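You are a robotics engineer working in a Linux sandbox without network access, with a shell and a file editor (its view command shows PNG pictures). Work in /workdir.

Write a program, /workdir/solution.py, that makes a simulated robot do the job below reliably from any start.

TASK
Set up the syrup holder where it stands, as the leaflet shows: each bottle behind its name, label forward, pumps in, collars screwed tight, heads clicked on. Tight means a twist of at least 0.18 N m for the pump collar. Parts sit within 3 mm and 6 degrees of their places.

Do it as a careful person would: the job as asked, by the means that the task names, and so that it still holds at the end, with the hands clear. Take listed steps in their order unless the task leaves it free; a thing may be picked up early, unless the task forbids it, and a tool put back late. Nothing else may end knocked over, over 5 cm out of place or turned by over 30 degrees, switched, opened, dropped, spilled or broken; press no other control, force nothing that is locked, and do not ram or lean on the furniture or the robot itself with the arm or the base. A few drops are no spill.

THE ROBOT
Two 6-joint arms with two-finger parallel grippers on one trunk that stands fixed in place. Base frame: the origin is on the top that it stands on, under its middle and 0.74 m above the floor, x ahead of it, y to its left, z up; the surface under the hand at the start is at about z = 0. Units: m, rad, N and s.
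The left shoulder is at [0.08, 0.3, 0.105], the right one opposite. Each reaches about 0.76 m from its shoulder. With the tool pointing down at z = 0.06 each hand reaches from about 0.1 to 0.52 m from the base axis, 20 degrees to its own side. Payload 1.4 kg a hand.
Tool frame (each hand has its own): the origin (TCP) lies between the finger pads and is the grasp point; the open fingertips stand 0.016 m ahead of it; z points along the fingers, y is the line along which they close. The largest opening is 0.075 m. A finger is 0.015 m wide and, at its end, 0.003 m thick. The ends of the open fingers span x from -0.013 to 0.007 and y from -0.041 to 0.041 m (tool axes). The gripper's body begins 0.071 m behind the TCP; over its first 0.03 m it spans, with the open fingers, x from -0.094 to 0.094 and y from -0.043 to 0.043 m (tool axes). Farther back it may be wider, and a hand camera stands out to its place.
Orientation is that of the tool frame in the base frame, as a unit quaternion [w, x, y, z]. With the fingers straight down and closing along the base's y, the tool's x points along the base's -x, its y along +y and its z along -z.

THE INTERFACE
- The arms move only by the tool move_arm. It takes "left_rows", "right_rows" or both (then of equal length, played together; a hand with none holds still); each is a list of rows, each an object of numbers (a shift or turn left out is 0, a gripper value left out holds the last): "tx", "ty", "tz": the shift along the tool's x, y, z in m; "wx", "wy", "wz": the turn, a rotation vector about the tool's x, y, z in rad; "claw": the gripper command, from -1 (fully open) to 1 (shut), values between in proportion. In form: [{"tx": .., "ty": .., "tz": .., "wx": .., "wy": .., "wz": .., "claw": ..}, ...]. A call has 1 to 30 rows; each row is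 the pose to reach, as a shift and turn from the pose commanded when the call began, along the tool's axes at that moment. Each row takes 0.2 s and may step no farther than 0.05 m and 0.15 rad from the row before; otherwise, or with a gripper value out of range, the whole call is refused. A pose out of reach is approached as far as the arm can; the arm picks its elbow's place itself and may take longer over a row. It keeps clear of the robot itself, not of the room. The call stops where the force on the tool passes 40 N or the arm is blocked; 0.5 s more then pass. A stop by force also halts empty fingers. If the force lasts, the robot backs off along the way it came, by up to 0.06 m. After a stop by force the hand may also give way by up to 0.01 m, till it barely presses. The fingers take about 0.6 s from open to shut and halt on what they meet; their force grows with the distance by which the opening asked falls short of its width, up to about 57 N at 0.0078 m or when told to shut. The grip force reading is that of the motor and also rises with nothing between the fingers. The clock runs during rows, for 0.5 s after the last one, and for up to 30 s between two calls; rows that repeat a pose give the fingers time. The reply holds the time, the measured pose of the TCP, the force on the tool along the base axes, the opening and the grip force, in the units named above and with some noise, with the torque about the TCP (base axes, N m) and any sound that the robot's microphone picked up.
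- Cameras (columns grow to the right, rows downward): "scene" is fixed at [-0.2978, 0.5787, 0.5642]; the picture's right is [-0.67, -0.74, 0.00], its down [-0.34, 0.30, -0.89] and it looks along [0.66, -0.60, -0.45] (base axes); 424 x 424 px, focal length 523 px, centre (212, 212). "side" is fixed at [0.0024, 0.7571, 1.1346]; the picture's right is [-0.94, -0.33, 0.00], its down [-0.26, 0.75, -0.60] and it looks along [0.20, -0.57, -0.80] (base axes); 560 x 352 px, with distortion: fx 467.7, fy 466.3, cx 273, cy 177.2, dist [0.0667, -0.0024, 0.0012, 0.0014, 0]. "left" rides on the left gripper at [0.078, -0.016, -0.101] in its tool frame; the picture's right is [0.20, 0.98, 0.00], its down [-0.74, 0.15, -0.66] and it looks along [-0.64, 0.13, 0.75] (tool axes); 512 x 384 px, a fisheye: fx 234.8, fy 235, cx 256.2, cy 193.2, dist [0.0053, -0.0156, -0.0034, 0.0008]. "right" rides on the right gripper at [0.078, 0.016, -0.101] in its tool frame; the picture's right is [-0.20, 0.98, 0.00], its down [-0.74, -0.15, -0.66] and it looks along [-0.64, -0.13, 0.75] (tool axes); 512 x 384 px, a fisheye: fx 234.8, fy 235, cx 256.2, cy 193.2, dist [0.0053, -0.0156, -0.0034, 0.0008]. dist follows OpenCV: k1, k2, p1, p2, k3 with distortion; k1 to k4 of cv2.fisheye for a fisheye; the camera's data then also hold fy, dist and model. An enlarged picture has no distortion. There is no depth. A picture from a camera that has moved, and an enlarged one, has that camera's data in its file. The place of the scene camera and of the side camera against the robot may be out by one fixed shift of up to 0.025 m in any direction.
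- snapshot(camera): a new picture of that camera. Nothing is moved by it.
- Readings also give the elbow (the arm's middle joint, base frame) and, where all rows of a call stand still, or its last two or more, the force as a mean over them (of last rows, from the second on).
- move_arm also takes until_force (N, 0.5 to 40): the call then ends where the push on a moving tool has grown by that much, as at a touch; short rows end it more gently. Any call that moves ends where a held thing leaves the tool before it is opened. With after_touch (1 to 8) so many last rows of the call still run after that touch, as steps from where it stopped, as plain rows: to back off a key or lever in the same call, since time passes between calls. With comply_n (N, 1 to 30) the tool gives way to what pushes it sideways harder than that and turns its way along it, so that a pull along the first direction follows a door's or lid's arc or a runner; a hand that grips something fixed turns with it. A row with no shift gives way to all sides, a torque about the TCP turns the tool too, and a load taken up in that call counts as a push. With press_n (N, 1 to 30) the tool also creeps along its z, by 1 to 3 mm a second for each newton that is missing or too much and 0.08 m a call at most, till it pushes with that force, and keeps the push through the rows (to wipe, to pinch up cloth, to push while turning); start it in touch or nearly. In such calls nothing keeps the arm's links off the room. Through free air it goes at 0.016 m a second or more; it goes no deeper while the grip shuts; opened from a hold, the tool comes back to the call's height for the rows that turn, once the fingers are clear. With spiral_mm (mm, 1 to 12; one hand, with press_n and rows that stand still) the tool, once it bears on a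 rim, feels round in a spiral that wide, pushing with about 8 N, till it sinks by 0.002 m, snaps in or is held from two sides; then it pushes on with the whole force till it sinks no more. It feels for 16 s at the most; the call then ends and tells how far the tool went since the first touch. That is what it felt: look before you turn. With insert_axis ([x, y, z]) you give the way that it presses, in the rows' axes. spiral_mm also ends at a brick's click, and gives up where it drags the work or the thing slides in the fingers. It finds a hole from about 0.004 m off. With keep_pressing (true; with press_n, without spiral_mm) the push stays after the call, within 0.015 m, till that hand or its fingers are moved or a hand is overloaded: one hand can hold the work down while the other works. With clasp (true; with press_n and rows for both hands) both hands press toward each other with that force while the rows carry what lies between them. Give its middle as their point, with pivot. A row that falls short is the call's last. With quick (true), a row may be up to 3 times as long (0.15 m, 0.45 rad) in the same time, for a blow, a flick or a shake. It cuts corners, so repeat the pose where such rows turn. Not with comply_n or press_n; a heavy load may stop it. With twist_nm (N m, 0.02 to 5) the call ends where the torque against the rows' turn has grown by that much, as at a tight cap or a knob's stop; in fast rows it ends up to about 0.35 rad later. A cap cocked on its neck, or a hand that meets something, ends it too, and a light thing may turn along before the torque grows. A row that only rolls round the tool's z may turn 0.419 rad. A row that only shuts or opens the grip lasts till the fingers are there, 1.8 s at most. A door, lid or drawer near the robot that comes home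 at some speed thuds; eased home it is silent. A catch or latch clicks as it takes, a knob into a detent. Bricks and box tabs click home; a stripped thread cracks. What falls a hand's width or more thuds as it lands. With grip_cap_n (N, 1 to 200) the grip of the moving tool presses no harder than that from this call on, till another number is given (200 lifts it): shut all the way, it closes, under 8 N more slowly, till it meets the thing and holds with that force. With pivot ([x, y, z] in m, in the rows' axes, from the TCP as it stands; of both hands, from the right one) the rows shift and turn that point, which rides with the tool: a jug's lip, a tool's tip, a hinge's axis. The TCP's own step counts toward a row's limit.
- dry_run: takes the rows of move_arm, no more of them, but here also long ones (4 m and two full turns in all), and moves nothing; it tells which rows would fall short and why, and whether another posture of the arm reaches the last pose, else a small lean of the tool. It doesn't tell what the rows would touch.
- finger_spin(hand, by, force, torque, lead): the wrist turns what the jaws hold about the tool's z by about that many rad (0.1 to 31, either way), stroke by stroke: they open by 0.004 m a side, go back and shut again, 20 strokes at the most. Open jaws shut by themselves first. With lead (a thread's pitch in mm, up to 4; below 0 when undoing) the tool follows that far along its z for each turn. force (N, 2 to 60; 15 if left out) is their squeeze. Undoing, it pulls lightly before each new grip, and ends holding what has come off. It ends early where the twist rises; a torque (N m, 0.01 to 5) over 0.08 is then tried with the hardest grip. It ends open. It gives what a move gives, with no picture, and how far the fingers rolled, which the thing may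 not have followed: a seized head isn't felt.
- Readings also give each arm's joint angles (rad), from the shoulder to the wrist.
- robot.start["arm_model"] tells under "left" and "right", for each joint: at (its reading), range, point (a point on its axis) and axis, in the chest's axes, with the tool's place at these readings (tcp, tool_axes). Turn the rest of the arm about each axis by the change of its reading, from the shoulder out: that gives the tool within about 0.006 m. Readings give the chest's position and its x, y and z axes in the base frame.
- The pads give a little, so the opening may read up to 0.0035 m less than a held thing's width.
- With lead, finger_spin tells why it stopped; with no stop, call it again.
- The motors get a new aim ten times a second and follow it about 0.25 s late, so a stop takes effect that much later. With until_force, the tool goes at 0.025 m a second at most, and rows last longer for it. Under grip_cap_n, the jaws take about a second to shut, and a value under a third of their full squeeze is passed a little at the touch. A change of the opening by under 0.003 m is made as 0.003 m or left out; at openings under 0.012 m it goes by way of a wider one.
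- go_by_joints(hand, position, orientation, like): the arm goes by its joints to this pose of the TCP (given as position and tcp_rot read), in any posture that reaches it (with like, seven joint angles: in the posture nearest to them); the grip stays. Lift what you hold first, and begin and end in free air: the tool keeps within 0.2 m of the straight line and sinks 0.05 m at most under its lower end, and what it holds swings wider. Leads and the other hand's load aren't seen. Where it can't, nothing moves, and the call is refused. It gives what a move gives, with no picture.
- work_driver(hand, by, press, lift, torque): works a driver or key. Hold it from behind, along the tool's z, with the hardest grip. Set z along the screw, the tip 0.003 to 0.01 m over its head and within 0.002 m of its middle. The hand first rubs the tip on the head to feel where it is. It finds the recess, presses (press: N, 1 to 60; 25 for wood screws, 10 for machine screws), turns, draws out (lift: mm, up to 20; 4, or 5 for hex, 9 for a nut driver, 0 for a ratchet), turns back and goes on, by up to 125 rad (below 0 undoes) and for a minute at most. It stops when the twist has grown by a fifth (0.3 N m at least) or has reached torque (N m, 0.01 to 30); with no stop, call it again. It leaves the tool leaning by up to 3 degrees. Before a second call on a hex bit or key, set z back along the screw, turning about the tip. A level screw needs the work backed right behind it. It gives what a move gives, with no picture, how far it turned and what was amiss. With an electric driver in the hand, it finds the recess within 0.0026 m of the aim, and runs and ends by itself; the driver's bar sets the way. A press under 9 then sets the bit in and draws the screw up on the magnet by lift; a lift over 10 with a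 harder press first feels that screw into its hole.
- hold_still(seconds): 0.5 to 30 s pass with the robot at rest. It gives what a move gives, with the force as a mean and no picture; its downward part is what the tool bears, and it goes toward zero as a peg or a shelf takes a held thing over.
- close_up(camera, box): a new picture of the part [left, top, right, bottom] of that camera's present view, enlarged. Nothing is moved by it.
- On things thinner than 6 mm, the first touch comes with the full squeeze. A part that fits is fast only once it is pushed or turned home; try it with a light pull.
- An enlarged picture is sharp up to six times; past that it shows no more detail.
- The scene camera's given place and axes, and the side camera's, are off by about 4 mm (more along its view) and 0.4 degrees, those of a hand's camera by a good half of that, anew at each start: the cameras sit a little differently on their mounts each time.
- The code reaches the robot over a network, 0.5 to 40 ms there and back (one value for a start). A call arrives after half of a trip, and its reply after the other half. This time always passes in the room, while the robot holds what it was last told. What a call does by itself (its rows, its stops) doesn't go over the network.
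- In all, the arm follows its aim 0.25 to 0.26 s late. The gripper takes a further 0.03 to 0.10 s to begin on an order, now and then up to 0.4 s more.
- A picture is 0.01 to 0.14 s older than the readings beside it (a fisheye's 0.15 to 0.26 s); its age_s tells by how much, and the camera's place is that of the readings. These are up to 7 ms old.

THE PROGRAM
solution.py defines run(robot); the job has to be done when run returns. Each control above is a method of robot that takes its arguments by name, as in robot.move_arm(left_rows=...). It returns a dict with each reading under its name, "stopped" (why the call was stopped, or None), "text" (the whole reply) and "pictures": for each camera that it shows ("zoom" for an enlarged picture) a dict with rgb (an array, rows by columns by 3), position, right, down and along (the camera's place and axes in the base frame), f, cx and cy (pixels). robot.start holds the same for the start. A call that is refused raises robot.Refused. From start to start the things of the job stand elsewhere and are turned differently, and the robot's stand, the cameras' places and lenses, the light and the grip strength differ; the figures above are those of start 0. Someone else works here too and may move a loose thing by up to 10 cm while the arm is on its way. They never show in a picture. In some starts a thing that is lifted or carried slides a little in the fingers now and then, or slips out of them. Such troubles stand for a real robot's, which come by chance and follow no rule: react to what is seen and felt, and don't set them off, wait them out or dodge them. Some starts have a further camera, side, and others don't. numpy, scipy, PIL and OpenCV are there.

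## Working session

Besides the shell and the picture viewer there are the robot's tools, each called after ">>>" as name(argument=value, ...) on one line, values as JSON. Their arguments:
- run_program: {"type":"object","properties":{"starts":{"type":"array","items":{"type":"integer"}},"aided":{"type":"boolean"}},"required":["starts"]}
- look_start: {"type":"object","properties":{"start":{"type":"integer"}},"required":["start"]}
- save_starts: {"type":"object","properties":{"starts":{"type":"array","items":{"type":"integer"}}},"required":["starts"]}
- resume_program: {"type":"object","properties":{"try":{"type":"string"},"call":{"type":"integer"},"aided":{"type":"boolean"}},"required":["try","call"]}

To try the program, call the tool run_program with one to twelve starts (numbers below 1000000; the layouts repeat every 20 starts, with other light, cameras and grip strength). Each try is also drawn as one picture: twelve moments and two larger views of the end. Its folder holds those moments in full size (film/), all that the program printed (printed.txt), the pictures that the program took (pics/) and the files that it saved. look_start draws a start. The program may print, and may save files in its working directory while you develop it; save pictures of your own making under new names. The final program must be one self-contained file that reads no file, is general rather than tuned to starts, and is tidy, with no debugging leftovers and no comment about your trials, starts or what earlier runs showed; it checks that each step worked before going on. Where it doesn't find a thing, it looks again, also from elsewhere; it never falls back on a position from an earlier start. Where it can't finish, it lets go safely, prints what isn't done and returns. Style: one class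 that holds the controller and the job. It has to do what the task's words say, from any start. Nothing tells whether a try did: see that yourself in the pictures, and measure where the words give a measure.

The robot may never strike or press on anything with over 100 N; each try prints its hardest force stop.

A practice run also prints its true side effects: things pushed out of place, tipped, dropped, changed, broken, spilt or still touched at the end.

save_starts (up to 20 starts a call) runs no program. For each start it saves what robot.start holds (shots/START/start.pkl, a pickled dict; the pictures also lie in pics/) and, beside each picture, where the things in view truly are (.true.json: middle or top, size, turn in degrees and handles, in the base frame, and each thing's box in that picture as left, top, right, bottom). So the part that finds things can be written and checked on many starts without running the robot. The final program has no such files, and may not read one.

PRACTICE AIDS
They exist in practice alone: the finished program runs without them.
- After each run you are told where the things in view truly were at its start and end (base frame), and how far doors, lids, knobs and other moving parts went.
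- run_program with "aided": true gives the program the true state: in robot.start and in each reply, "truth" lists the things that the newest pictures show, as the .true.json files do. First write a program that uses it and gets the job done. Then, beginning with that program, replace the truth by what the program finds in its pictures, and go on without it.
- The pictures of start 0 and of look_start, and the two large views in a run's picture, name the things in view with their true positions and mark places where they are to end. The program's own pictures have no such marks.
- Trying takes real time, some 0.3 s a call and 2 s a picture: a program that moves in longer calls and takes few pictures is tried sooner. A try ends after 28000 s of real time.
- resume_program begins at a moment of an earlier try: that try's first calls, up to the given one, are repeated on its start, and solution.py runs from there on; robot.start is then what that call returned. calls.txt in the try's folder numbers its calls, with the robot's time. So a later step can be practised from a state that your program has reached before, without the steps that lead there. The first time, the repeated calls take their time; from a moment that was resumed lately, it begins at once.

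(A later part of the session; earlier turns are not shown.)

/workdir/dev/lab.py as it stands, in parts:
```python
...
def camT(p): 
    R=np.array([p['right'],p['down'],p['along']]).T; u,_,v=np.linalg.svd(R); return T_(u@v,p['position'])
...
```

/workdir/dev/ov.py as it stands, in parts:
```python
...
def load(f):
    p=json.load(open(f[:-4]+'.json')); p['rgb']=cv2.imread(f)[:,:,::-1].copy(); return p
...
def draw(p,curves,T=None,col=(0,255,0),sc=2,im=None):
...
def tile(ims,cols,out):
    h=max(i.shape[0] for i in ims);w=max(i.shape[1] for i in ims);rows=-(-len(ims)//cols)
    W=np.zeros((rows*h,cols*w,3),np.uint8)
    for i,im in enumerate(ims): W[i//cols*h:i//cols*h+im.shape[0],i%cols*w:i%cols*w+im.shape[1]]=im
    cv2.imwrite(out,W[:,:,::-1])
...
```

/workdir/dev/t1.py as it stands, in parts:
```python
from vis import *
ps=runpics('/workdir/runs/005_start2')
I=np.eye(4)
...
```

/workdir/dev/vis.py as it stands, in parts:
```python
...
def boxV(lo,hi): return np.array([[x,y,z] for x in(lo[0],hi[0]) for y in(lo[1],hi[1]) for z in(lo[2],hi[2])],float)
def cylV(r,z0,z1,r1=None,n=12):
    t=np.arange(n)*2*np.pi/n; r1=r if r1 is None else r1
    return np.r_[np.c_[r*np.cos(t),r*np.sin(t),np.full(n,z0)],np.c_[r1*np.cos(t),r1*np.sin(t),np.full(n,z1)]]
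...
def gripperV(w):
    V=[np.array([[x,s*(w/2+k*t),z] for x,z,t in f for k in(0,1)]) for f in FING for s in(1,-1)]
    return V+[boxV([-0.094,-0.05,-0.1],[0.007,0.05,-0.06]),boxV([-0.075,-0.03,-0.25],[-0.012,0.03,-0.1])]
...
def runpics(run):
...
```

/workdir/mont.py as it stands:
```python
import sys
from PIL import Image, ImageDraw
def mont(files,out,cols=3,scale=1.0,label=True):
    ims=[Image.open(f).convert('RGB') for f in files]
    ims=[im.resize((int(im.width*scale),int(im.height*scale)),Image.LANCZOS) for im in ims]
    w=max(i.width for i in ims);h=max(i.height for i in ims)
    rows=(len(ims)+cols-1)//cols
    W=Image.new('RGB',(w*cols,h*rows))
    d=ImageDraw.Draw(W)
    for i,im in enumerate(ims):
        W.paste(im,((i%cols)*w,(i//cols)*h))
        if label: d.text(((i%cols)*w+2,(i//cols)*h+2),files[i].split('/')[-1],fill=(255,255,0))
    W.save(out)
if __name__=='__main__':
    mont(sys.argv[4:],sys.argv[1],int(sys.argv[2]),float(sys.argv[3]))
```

View /workdir/pics/m.png

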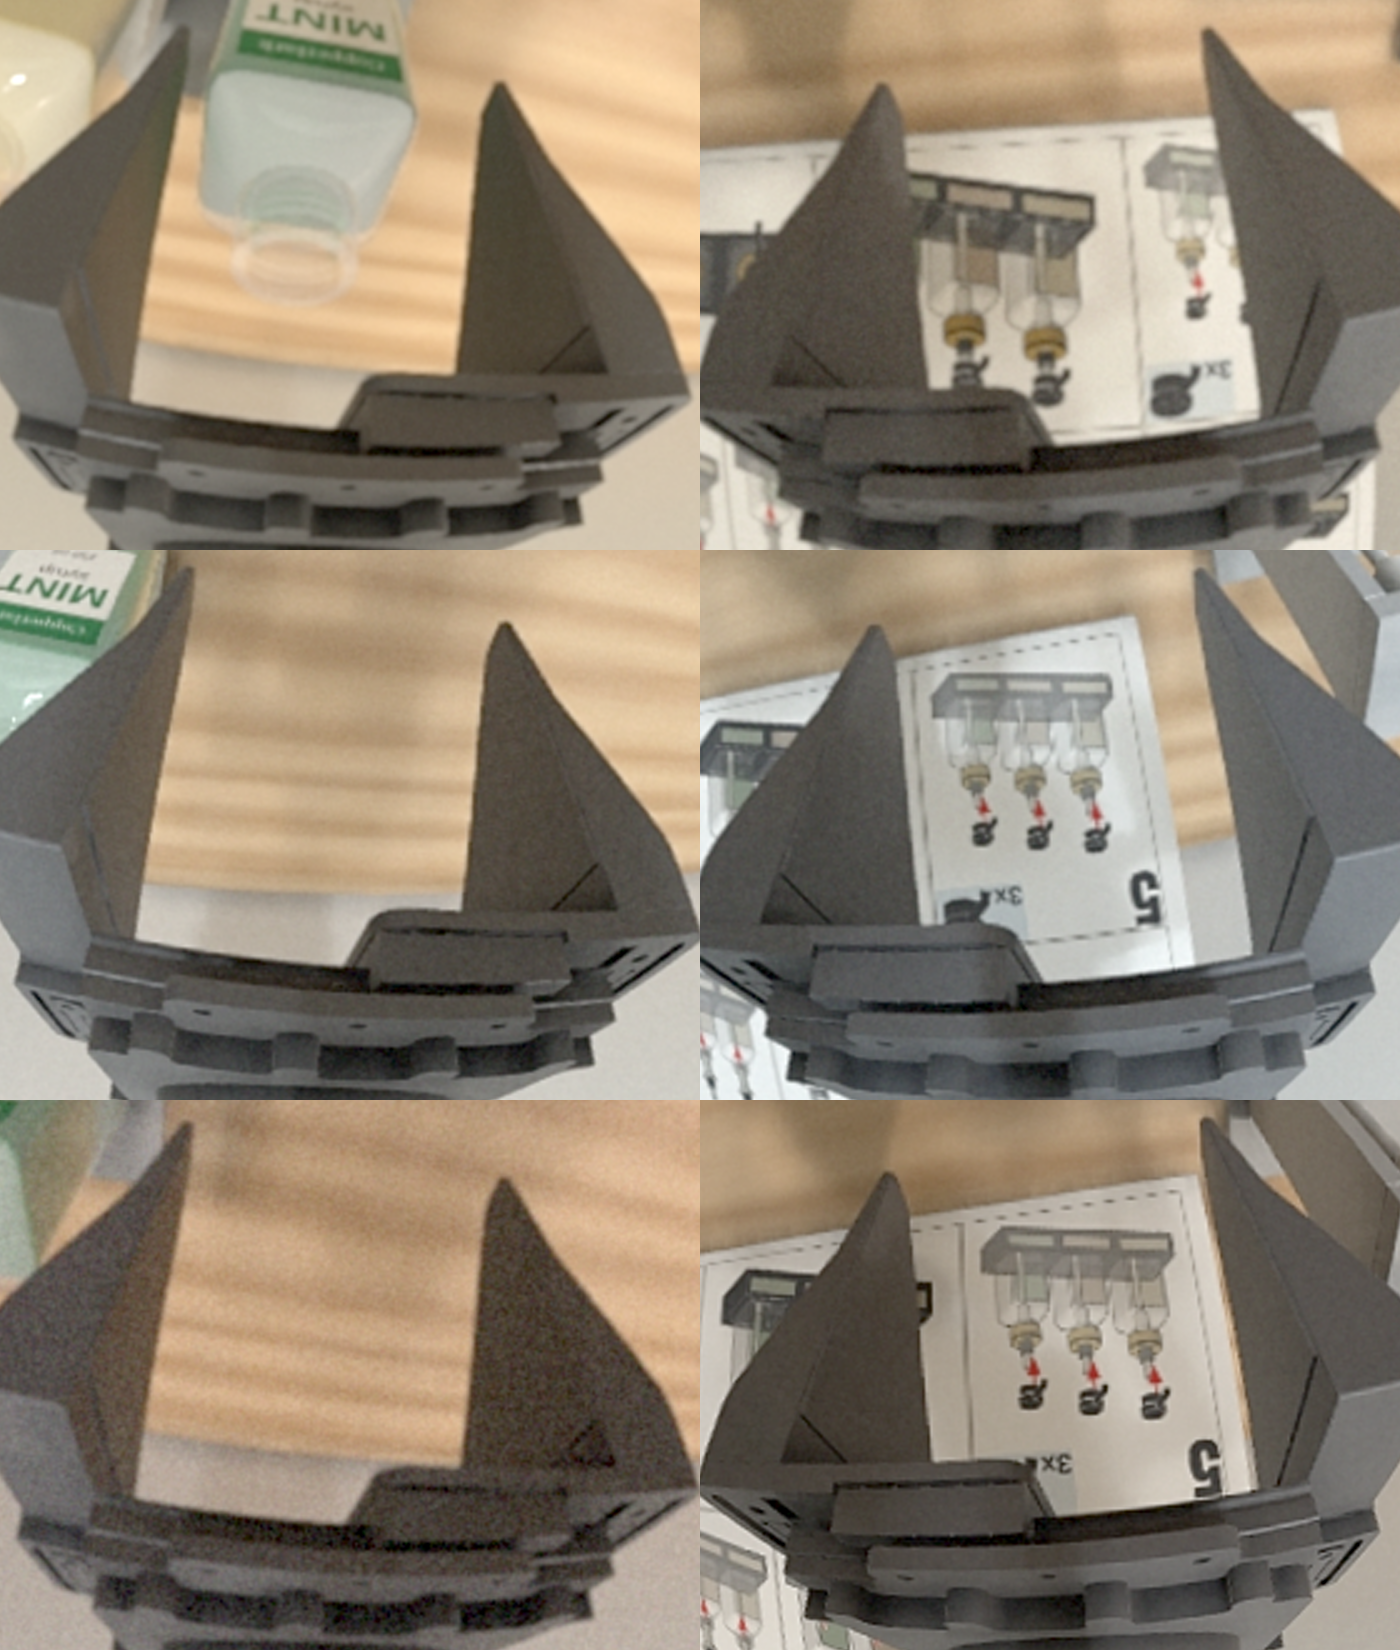

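```bash
cd /workdir/dev; python3 t6.py; python3 - <<'E'
import pickle,numpy as np
from vis import *
for n in range(20):
    import json
    s=pickle.load(open(f'../shots/{n}/start.pkl','rb'))
    T={}
    for f in glob.glob(f'../shots/{n}/pics/*.true.json'):
        d=json.load(open(f))
        for t in (d if isinstance(d,list) else d['things']):
            T[(t['name'],tuple(t.get('centre') or t.get('top')))]=t
    print(n,' '.join(f"{k[0].split()[0 if 'bottle' in k[0] else -1][:4]}({k[1][0]*1e3:.0f},{k[1][1]*1e3:.0f},{t.get('yaw')})" for k,t in sorted(T.items()) if any(w in k[0] for w in('bottle','head','collar','holder','leaflet'))))
E
```

```text
left ['q'] [1.78 2.06 0.8 ] [0.33 0.25 0.39]
left ['tool'] [2.76 2.87 1.4 ] [0.68 0.36 0.43]
left ['q', 'tool'] [1.54 2.01 0.77] [0.3  0.24 0.38]
left ['q', 'tool', 'dir'] [1.38 1.24 0.9 ] [0.29 0.2  0.2 ]
left ['q', 'tool', 'tau'] [1.46 2.03 0.8 ] [0.29 0.19 0.38]
left ['q', 'tool', 'dir', 'tau'] [1.31 1.3  0.86] [0.27 0.18 0.2 ]
  q deg [-0.8721  0.0962  0.7026  0.5985 -0.5452 -0.4341] 
  dir deg [-0.2374 -0.2762 -0.2795 -0.1099 -0.0123 -0.1626] 
  tau [ 0.      0.0661 -0.0323  0.3058 -0.1956  0.0011] 
  tool [-1.3975 -0.6533 -0.7702] [0.2607 0.4912 1.0219]
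left ['q', 'tool', 'dir', 'tau', 'gain'] [1.16 1.14 0.86] [0.25 0.17 0.2 ]
left ['q', 'tool', 'dir', 'tau', 'base'] [0.78 0.46 0.6 ] [0.16 0.13 0.14]
right ['q'] [1.68 1.88 2.69] [0.29 0.2  0.36]
right ['tool'] [1.8  2.52 1.57] [0.45 0.46 0.58]
right ['q', 'tool'] [1.06 1.59 2.2 ] [0.32 0.13 0.4 ]
right ['q', 'tool', 'dir'] [1.06 1.55 1.69] [0.32 0.13 0.2 ]
right ['q', 'tool', 'tau'] [1.04 1.56 1.12] [0.3  0.21 0.38]
right ['q', 'tool', 'dir', 'tau'] [1.03 1.55 0.92] [0.29 0.18 0.2 ]
  q deg [ 0.929  -2.3481  2.8834 -2.2555  0.3065  1.5126] 
  dir deg [ 0.0563 -0.0001 -0.0891 -0.1174  0.0204 -0.3856] 
  tau [ 0.      0.1643 -0.1786  0.1981  0.0629  0.0007] 
  tool [ 1.2904 -0.0081 -3.7701] [ 0.0047 -0.2054  3.4039]
right ['q', 'tool', 'dir', 'tau', 'gain'] [0.9  1.26 0.85] [0.29 0.17 0.24]
right ['q', 'tool', 'dir', 'tau', 'base'] [0.6  0.48 0.38] [0.07 0.1  0.14]
0 cara(405,98,169.0) mint(420,290,-90.0) coll(223,285,90.0) coll(291,285,90.0) coll(353,285,90.0) head(211,-79,-134.0) head(282,-86,0.0) head(344,-86,0.0) hold(265,100,-90.0) leaf(586,-380,-94.0) vani(417,210,83.0)
1 cara(439,67,-18.0) mint(436,240,130.0) coll(214,246,165.0) coll(291,235,90.0) coll(353,235,90.0) head(219,-116,9.0) head(282,-136,0.0) head(344,-136,0.0) hold(265,50,-90.0) leaf(599,-322,-90.0) vani(431,150,-90.0)
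2 cara(420,14,-90.0) mint(420,190,-90.0) coll(223,185,90.0) coll(291,185,90.0) coll(353,185,90.0) head(202,-175,0.0) head(273,-160,115.0) head(344,-186,0.0) hold(265,0,-90.0) leaf(601,-436,-91.0) vani(420,102,-90.0)
3 cara(437,7,-69.0) mint(438,210,-99.0) coll(223,185,90.0) coll(291,185,90.0) coll(353,185,90.0) head(220,-186,0.0) head(282,-186,0.0) head(344,-186,0.0) hold(265,0,-90.0) leaf(566,-487,-95.0) vani(420,102,-90.0)
4 cara(407,1,-123.0) mint(431,180,64.0) coll(223,185,90.0) coll(291,185,90.0) coll(353,185,90.0) head(220,-186,0.0) head(282,-186,0.0) head(340,-185,-92.0) hold(265,0,-90.0) leaf(586,-487,-94.0) vani(420,102,-90.0)
5 cara(420,14,-90.0) mint(420,190,-90.0) coll(223,185,90.0) coll(291,185,90.0) coll(353,185,90.0) head(194,-161,-82.0) head(282,-186,0.0) head(361,-166,18.0) hold(265,0,-90.0) leaf(546,-459,-90.0) vani(400,106,-177.0)
6 cara(401,15,139.0) mint(420,190,-90.0) coll(223,185,90.0) coll(291,185,90.0) coll(353,185,90.0) head(220,-186,0.0) head(282,-186,0.0) head(351,-168,-25.0) hold(265,0,-90.0) leaf(581,-456,-90.0) vani(420,102,-90.0)
7 cara(420,14,-90.0) mint(420,190,-90.0) coll(214,165,-154.0) coll(291,185,90.0) coll(353,185,90.0) head(220,-186,0.0) head(282,-186,0.0) head(344,-186,0.0) hold(265,0,-90.0) leaf(566,-457,-91.0) vani(420,102,-90.0)
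8 cara(406,16,110.0) mint(420,190,-90.0) coll(210,180,-26.0) coll(291,185,90.0) coll(353,185,90.0) head(220,-186,0.0) head(275,-173,-174.0) head(344,-186,0.0) hold(265,0,-90.0) leaf(589,-463,-94.0) vani(427,111,-139.0)
9 cara(370,64,-90.0) mint(381,245,115.0) coll(173,235,90.0) coll(241,235,90.0) coll(303,235,90.0) head(162,-109,175.0) head(232,-136,0.0) head(315,-118,178.0) hold(215,50,-90.0) leaf(519,-426,-91.0) vani(370,152,-90.0)
10 cara(420,64,-90.0) mint(420,240,-90.0) coll(223,235,90.0) coll(291,235,90.0) coll(353,235,90.0) head(226,-117,-154.0) head(282,-136,0.0) head(344,-136,0.0) hold(265,50,-90.0) leaf(563,-441,-90.0) vani(434,135,165.0)
11 cara(420,14,-90.0) mint(420,190,-90.0) coll(205,175,137.0) coll(291,185,90.0) coll(354,174,-124.0) head(220,-186,0.0) head(282,-186,0.0) head(344,-186,0.0) hold(265,0,-90.0) leaf(571,-482,-92.0) vani(420,102,-90.0)
12 cara(420,14,-90.0) mint(420,190,-90.0) coll(223,185,90.0) coll(291,185,90.0) coll(349,205,-119.0) head(220,-186,0.0) head(282,-186,0.0) head(344,-186,0.0) hold(265,0,-90.0) leaf(593,-480,-92.0) vani(420,102,-90.0)
13 cara(420,14,-90.0) mint(423,208,8.0) coll(208,195,149.0) coll(291,185,90.0) coll(353,185,90.0) head(220,-186,0.0) head(282,-186,0.0) head(344,-186,0.0) hold(265,0,-90.0) leaf(575,-478,-91.0) vani(420,102,-90.0)
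14 cara(402,-4,168.0) mint(420,190,-90.0) coll(205,171,-24.0) coll(291,185,90.0) coll(353,185,90.0) head(217,-171,87.0) head(282,-186,0.0) head(344,-186,0.0) hold(265,0,-90.0) leaf(561,-495,-94.0) vani(420,102,-90.0)
15 cara(420,14,-90.0) mint(434,192,83.0) coll(223,185,90.0) coll(291,185,90.0) coll(353,185,90.0) head(220,-186,0.0) head(282,-186,0.0) head(344,-186,0.0) hold(265,0,-90.0) leaf(551,-466,-88.0) vani(420,102,-90.0)
16 cara(420,14,-90.0) mint(436,202,-96.0) coll(223,185,90.0) coll(294,203,-147.0) coll(353,185,90.0) head(220,-186,0.0) head(282,-186,0.0) head(344,-186,0.0) hold(265,0,-90.0) leaf(564,-478,-93.0) vani(427,108,-81.0)
17 cara(434,22,160.0) mint(420,190,-90.0) coll(212,170,71.0) coll(291,185,90.0) coll(353,185,90.0) head(202,-170,-17.0) head(282,-186,0.0) head(344,-186,0.0) hold(265,0,-90.0) leaf(554,-470,-88.0) vani(420,102,-90.0)
18 cara(420,14,-90.0) mint(420,190,-90.0) coll(223,185,90.0) coll(291,185,90.0) coll(353,185,90.0) head(220,-186,0.0) head(282,-186,0.0) head(344,-186,0.0) hold(265,0,-90.0) leaf(589,-482,-91.0) vani(420,102,-90.0)
19 cara(420,14,-90.0) mint(425,171,5.0) coll(223,185,90.0) coll(291,185,90.0) coll(353,185,90.0) head(220,-186,0.0) head(282,-186,0.0) head(344,-186,0.0) hold(265,0,-90.0) leaf(556,-499,-94.0) vani(420,102,-90.0)
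```

```bash
cd /workdir; ls runs/004_start2/pics/*.png | xargs -n1 basename | tr '\n' ' '; P=runs/004_start2/pics; python3 mont.py pics/m.png 6 0.6 $(ls $P/0[0-7]*.png | grep -v 000_ | head -24)
```

```text
000_left.png 000_right.png 000_scene.png 000_side.png 088_left.png 089_zoom.png 092_left.png 093_zoom.png 097_left.png 098_zoom.png 101_left.png 102_zoom.png 105_left.png 106_zoom.png 107_zoom.png 108_zoom.png 112_left.png 113_zoom.png 114_zoom.png 120_right.png 121_zoom.png 122_zoom.png 123_zoom.png 126_right.png 127_left.png 128_zoom.png 129_zoom.png 130_zoom.png Traceback (most recent call last):
  File "/workdir/mont.py", line 15, in <module>
    mont(sys.argv[4:],sys.argv[1],int(sys.argv[2]),float(sys.argv[3]))
    ~~~~^^^^^^^^^^^^^^^^^^^^^^^^^^^^^^^^^^^^^^^^^^^^^^^^^^^^^^^^^^^^^^
  File "/workdir/mont.py", line 6, in mont
    w=max(i.width for i in ims);h=max(i.height for i in ims)
ValueError: max() iterable argument is empty
```

View /workdir/pics/m.png

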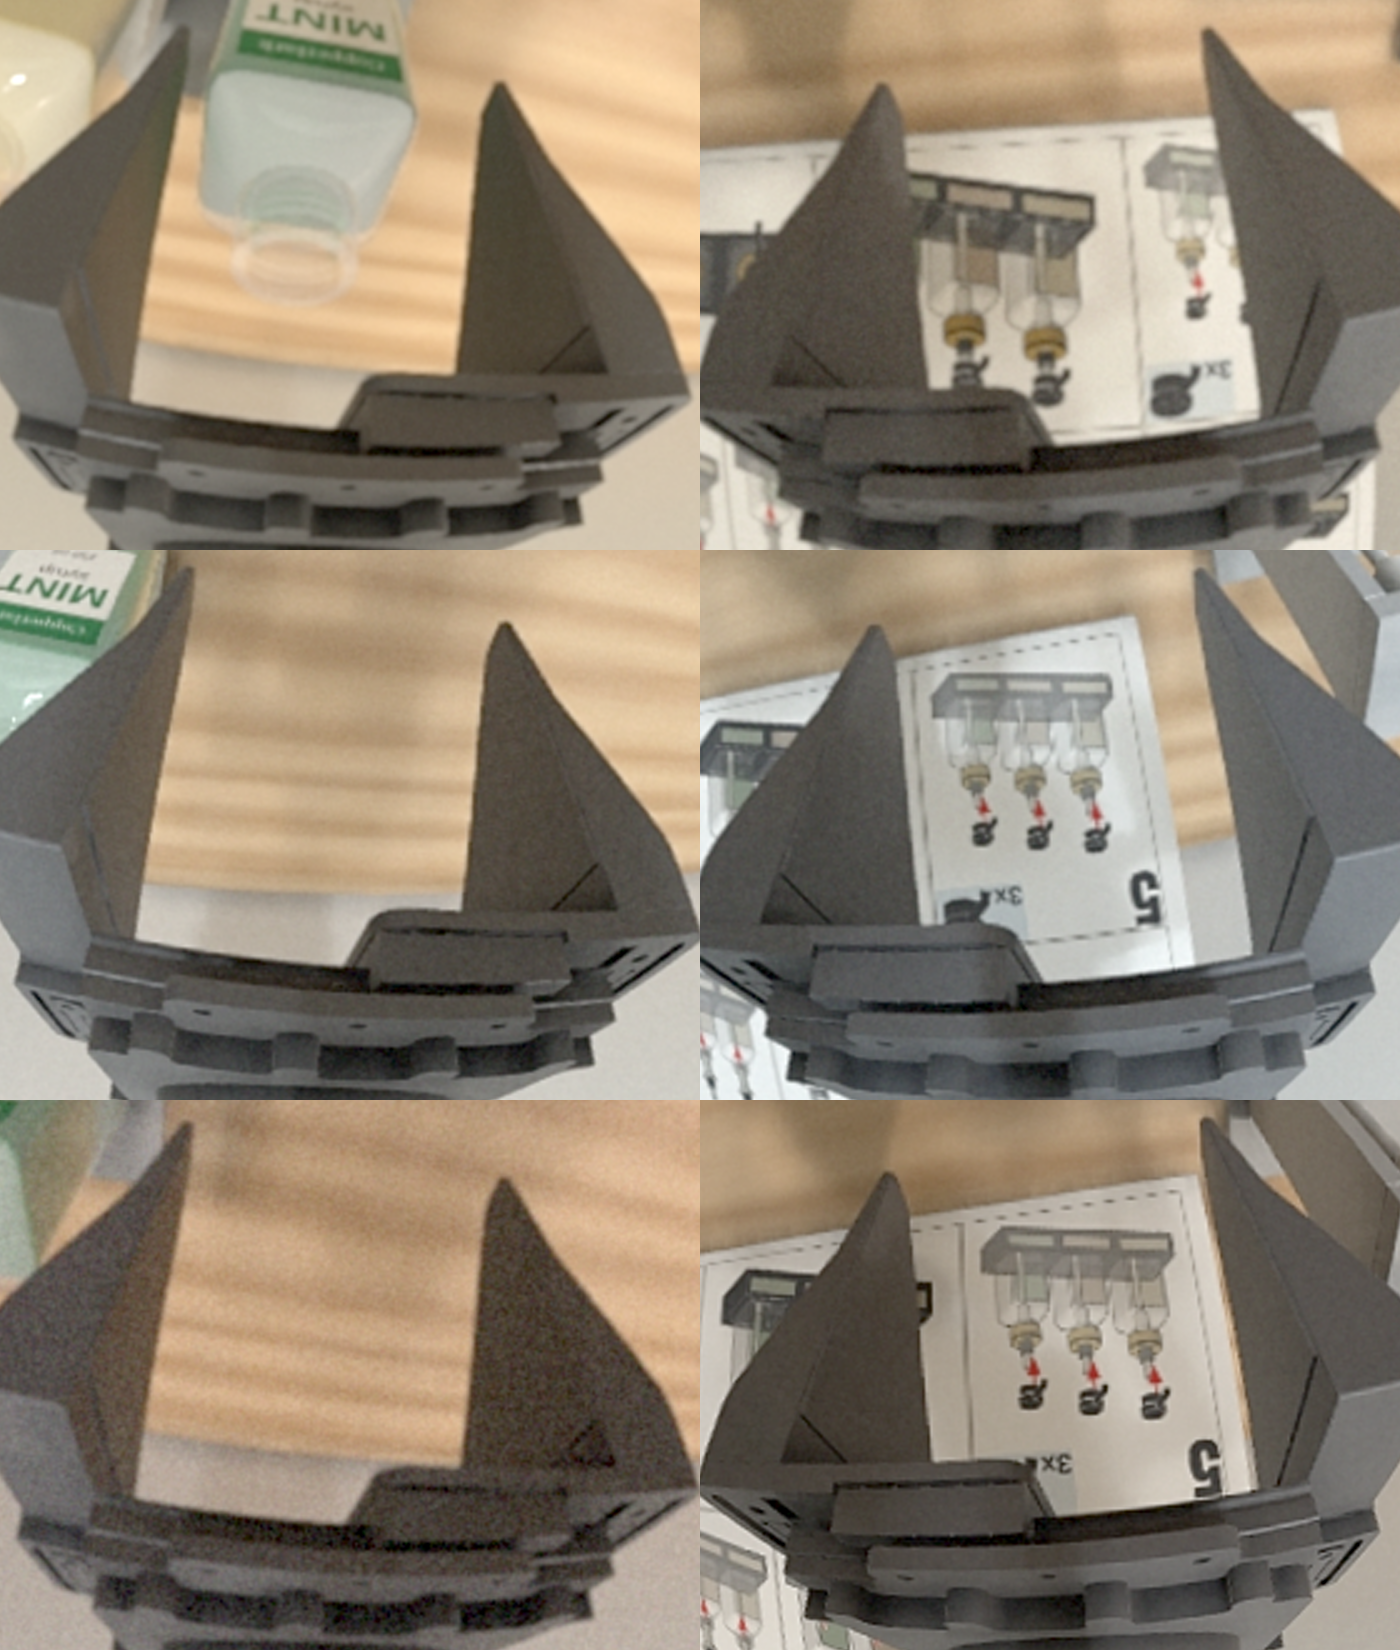

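```bash
cd /workdir/dev; cat > t11.py <<'E'
from vis import *
ps=runpics('/workdir/runs/005_start2')
print([p['name'] for p in ps[:30]])
tile([cv2.putText(cv2.resize(np.clip(255*(p['rgb']/255.*1.3)**0.7,0,255).astype(np.uint8),None,fx=.6,fy=.6),p['name'],(5,15),0,0.5,(255,255,0)) for p in ps[:24]],6,'/workdir/pics/m.png')
E
python3 t11.py
```

```text
['007_left', '008_zoom', '010_left', '011_zoom', '014_left', '015_zoom', '016_zoom', '024_right', '025_zoom', '027_right', '028_zoom', '030_right', '031_zoom', '032_zoom', '037_zoom', '040_zoom', '044_zoom', '047_zoom', '055_left', '056_zoom', '058_left', '059_zoom', '062_left', '063_zoom', '065_left', '066_zoom', '068_left', '069_zoom', '072_left', '073_zoom']
```

View /workdir/pics/m.png

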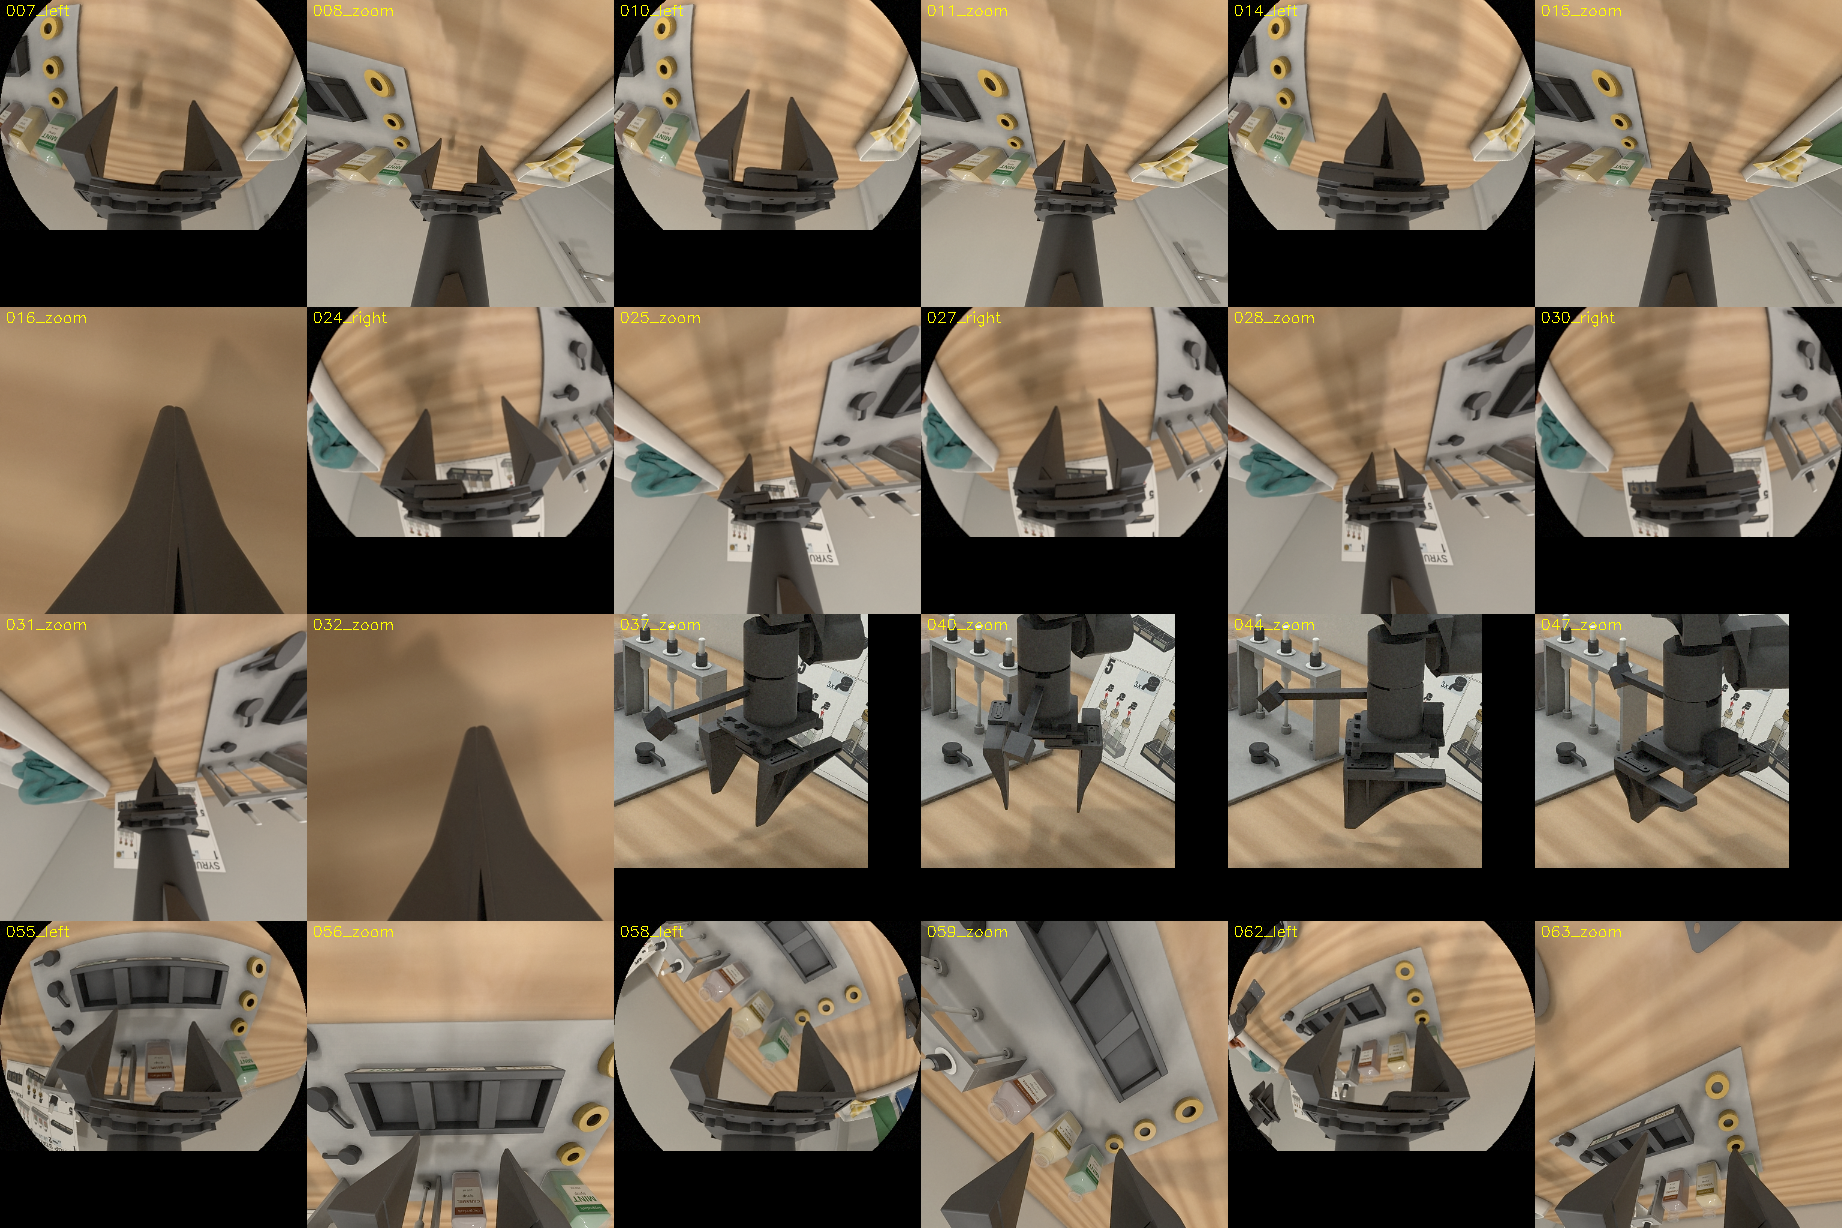

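```bash
cd /workdir/dev; cat > t11.py <<'E'
from vis import *
ps=runpics('/workdir/runs/005_start2')
ims=[]
for p in ps[14:18]:
    l=p['last']; q=l['right_tcp_rot']; X=T_(Rot.from_quat([q[1],q[2],q[3],q[0]]).as_matrix(),l['right_position'])
    T=inv(X)@camT(p); print(T[:3,3])
    V=gripperV(0.075)[:6]+[boxV([-0.094,-0.048,-0.1],[0.007,0.048,-0.06]),cylV(.031,-.19,-.1)+[-.044,0,0],boxV([.07,.0,-.125],[.104,.034,-.09]),np.r_[boxV([.08,.01,-.115],[.081,.022,-.103]),boxV([-.02,-.006,-.135],[-.02,.006,-.123])]]
    C=[]
    for v in V:
        H=ConvexHull(v)
        for i,nb in enumerate(H.neighbors):
            for j in nb:
                if j>i and H.equations[i,:3]@H.equations[j,:3]<0.99:
                    a=list(set(H.simplices[i])&set(H.simplices[j])); C.append(v[a])
    p=dict(p); p['rgb']=np.clip(255*(p['rgb']/255.*1.5)**0.6,0,255).astype(np.uint8)
    ims.append(draw(p,C,T,sc=1.8))
tile(ims,2,'/workdir/pics/m.png')
E
python3 t11.py
```

```text
[ 0.5063 -0.5257 -0.457 ]
[ 0.7279  0.0473 -0.4586]
[ 0.0456 -0.7314 -0.4521]
[-0.4859 -0.5458 -0.4569]
```

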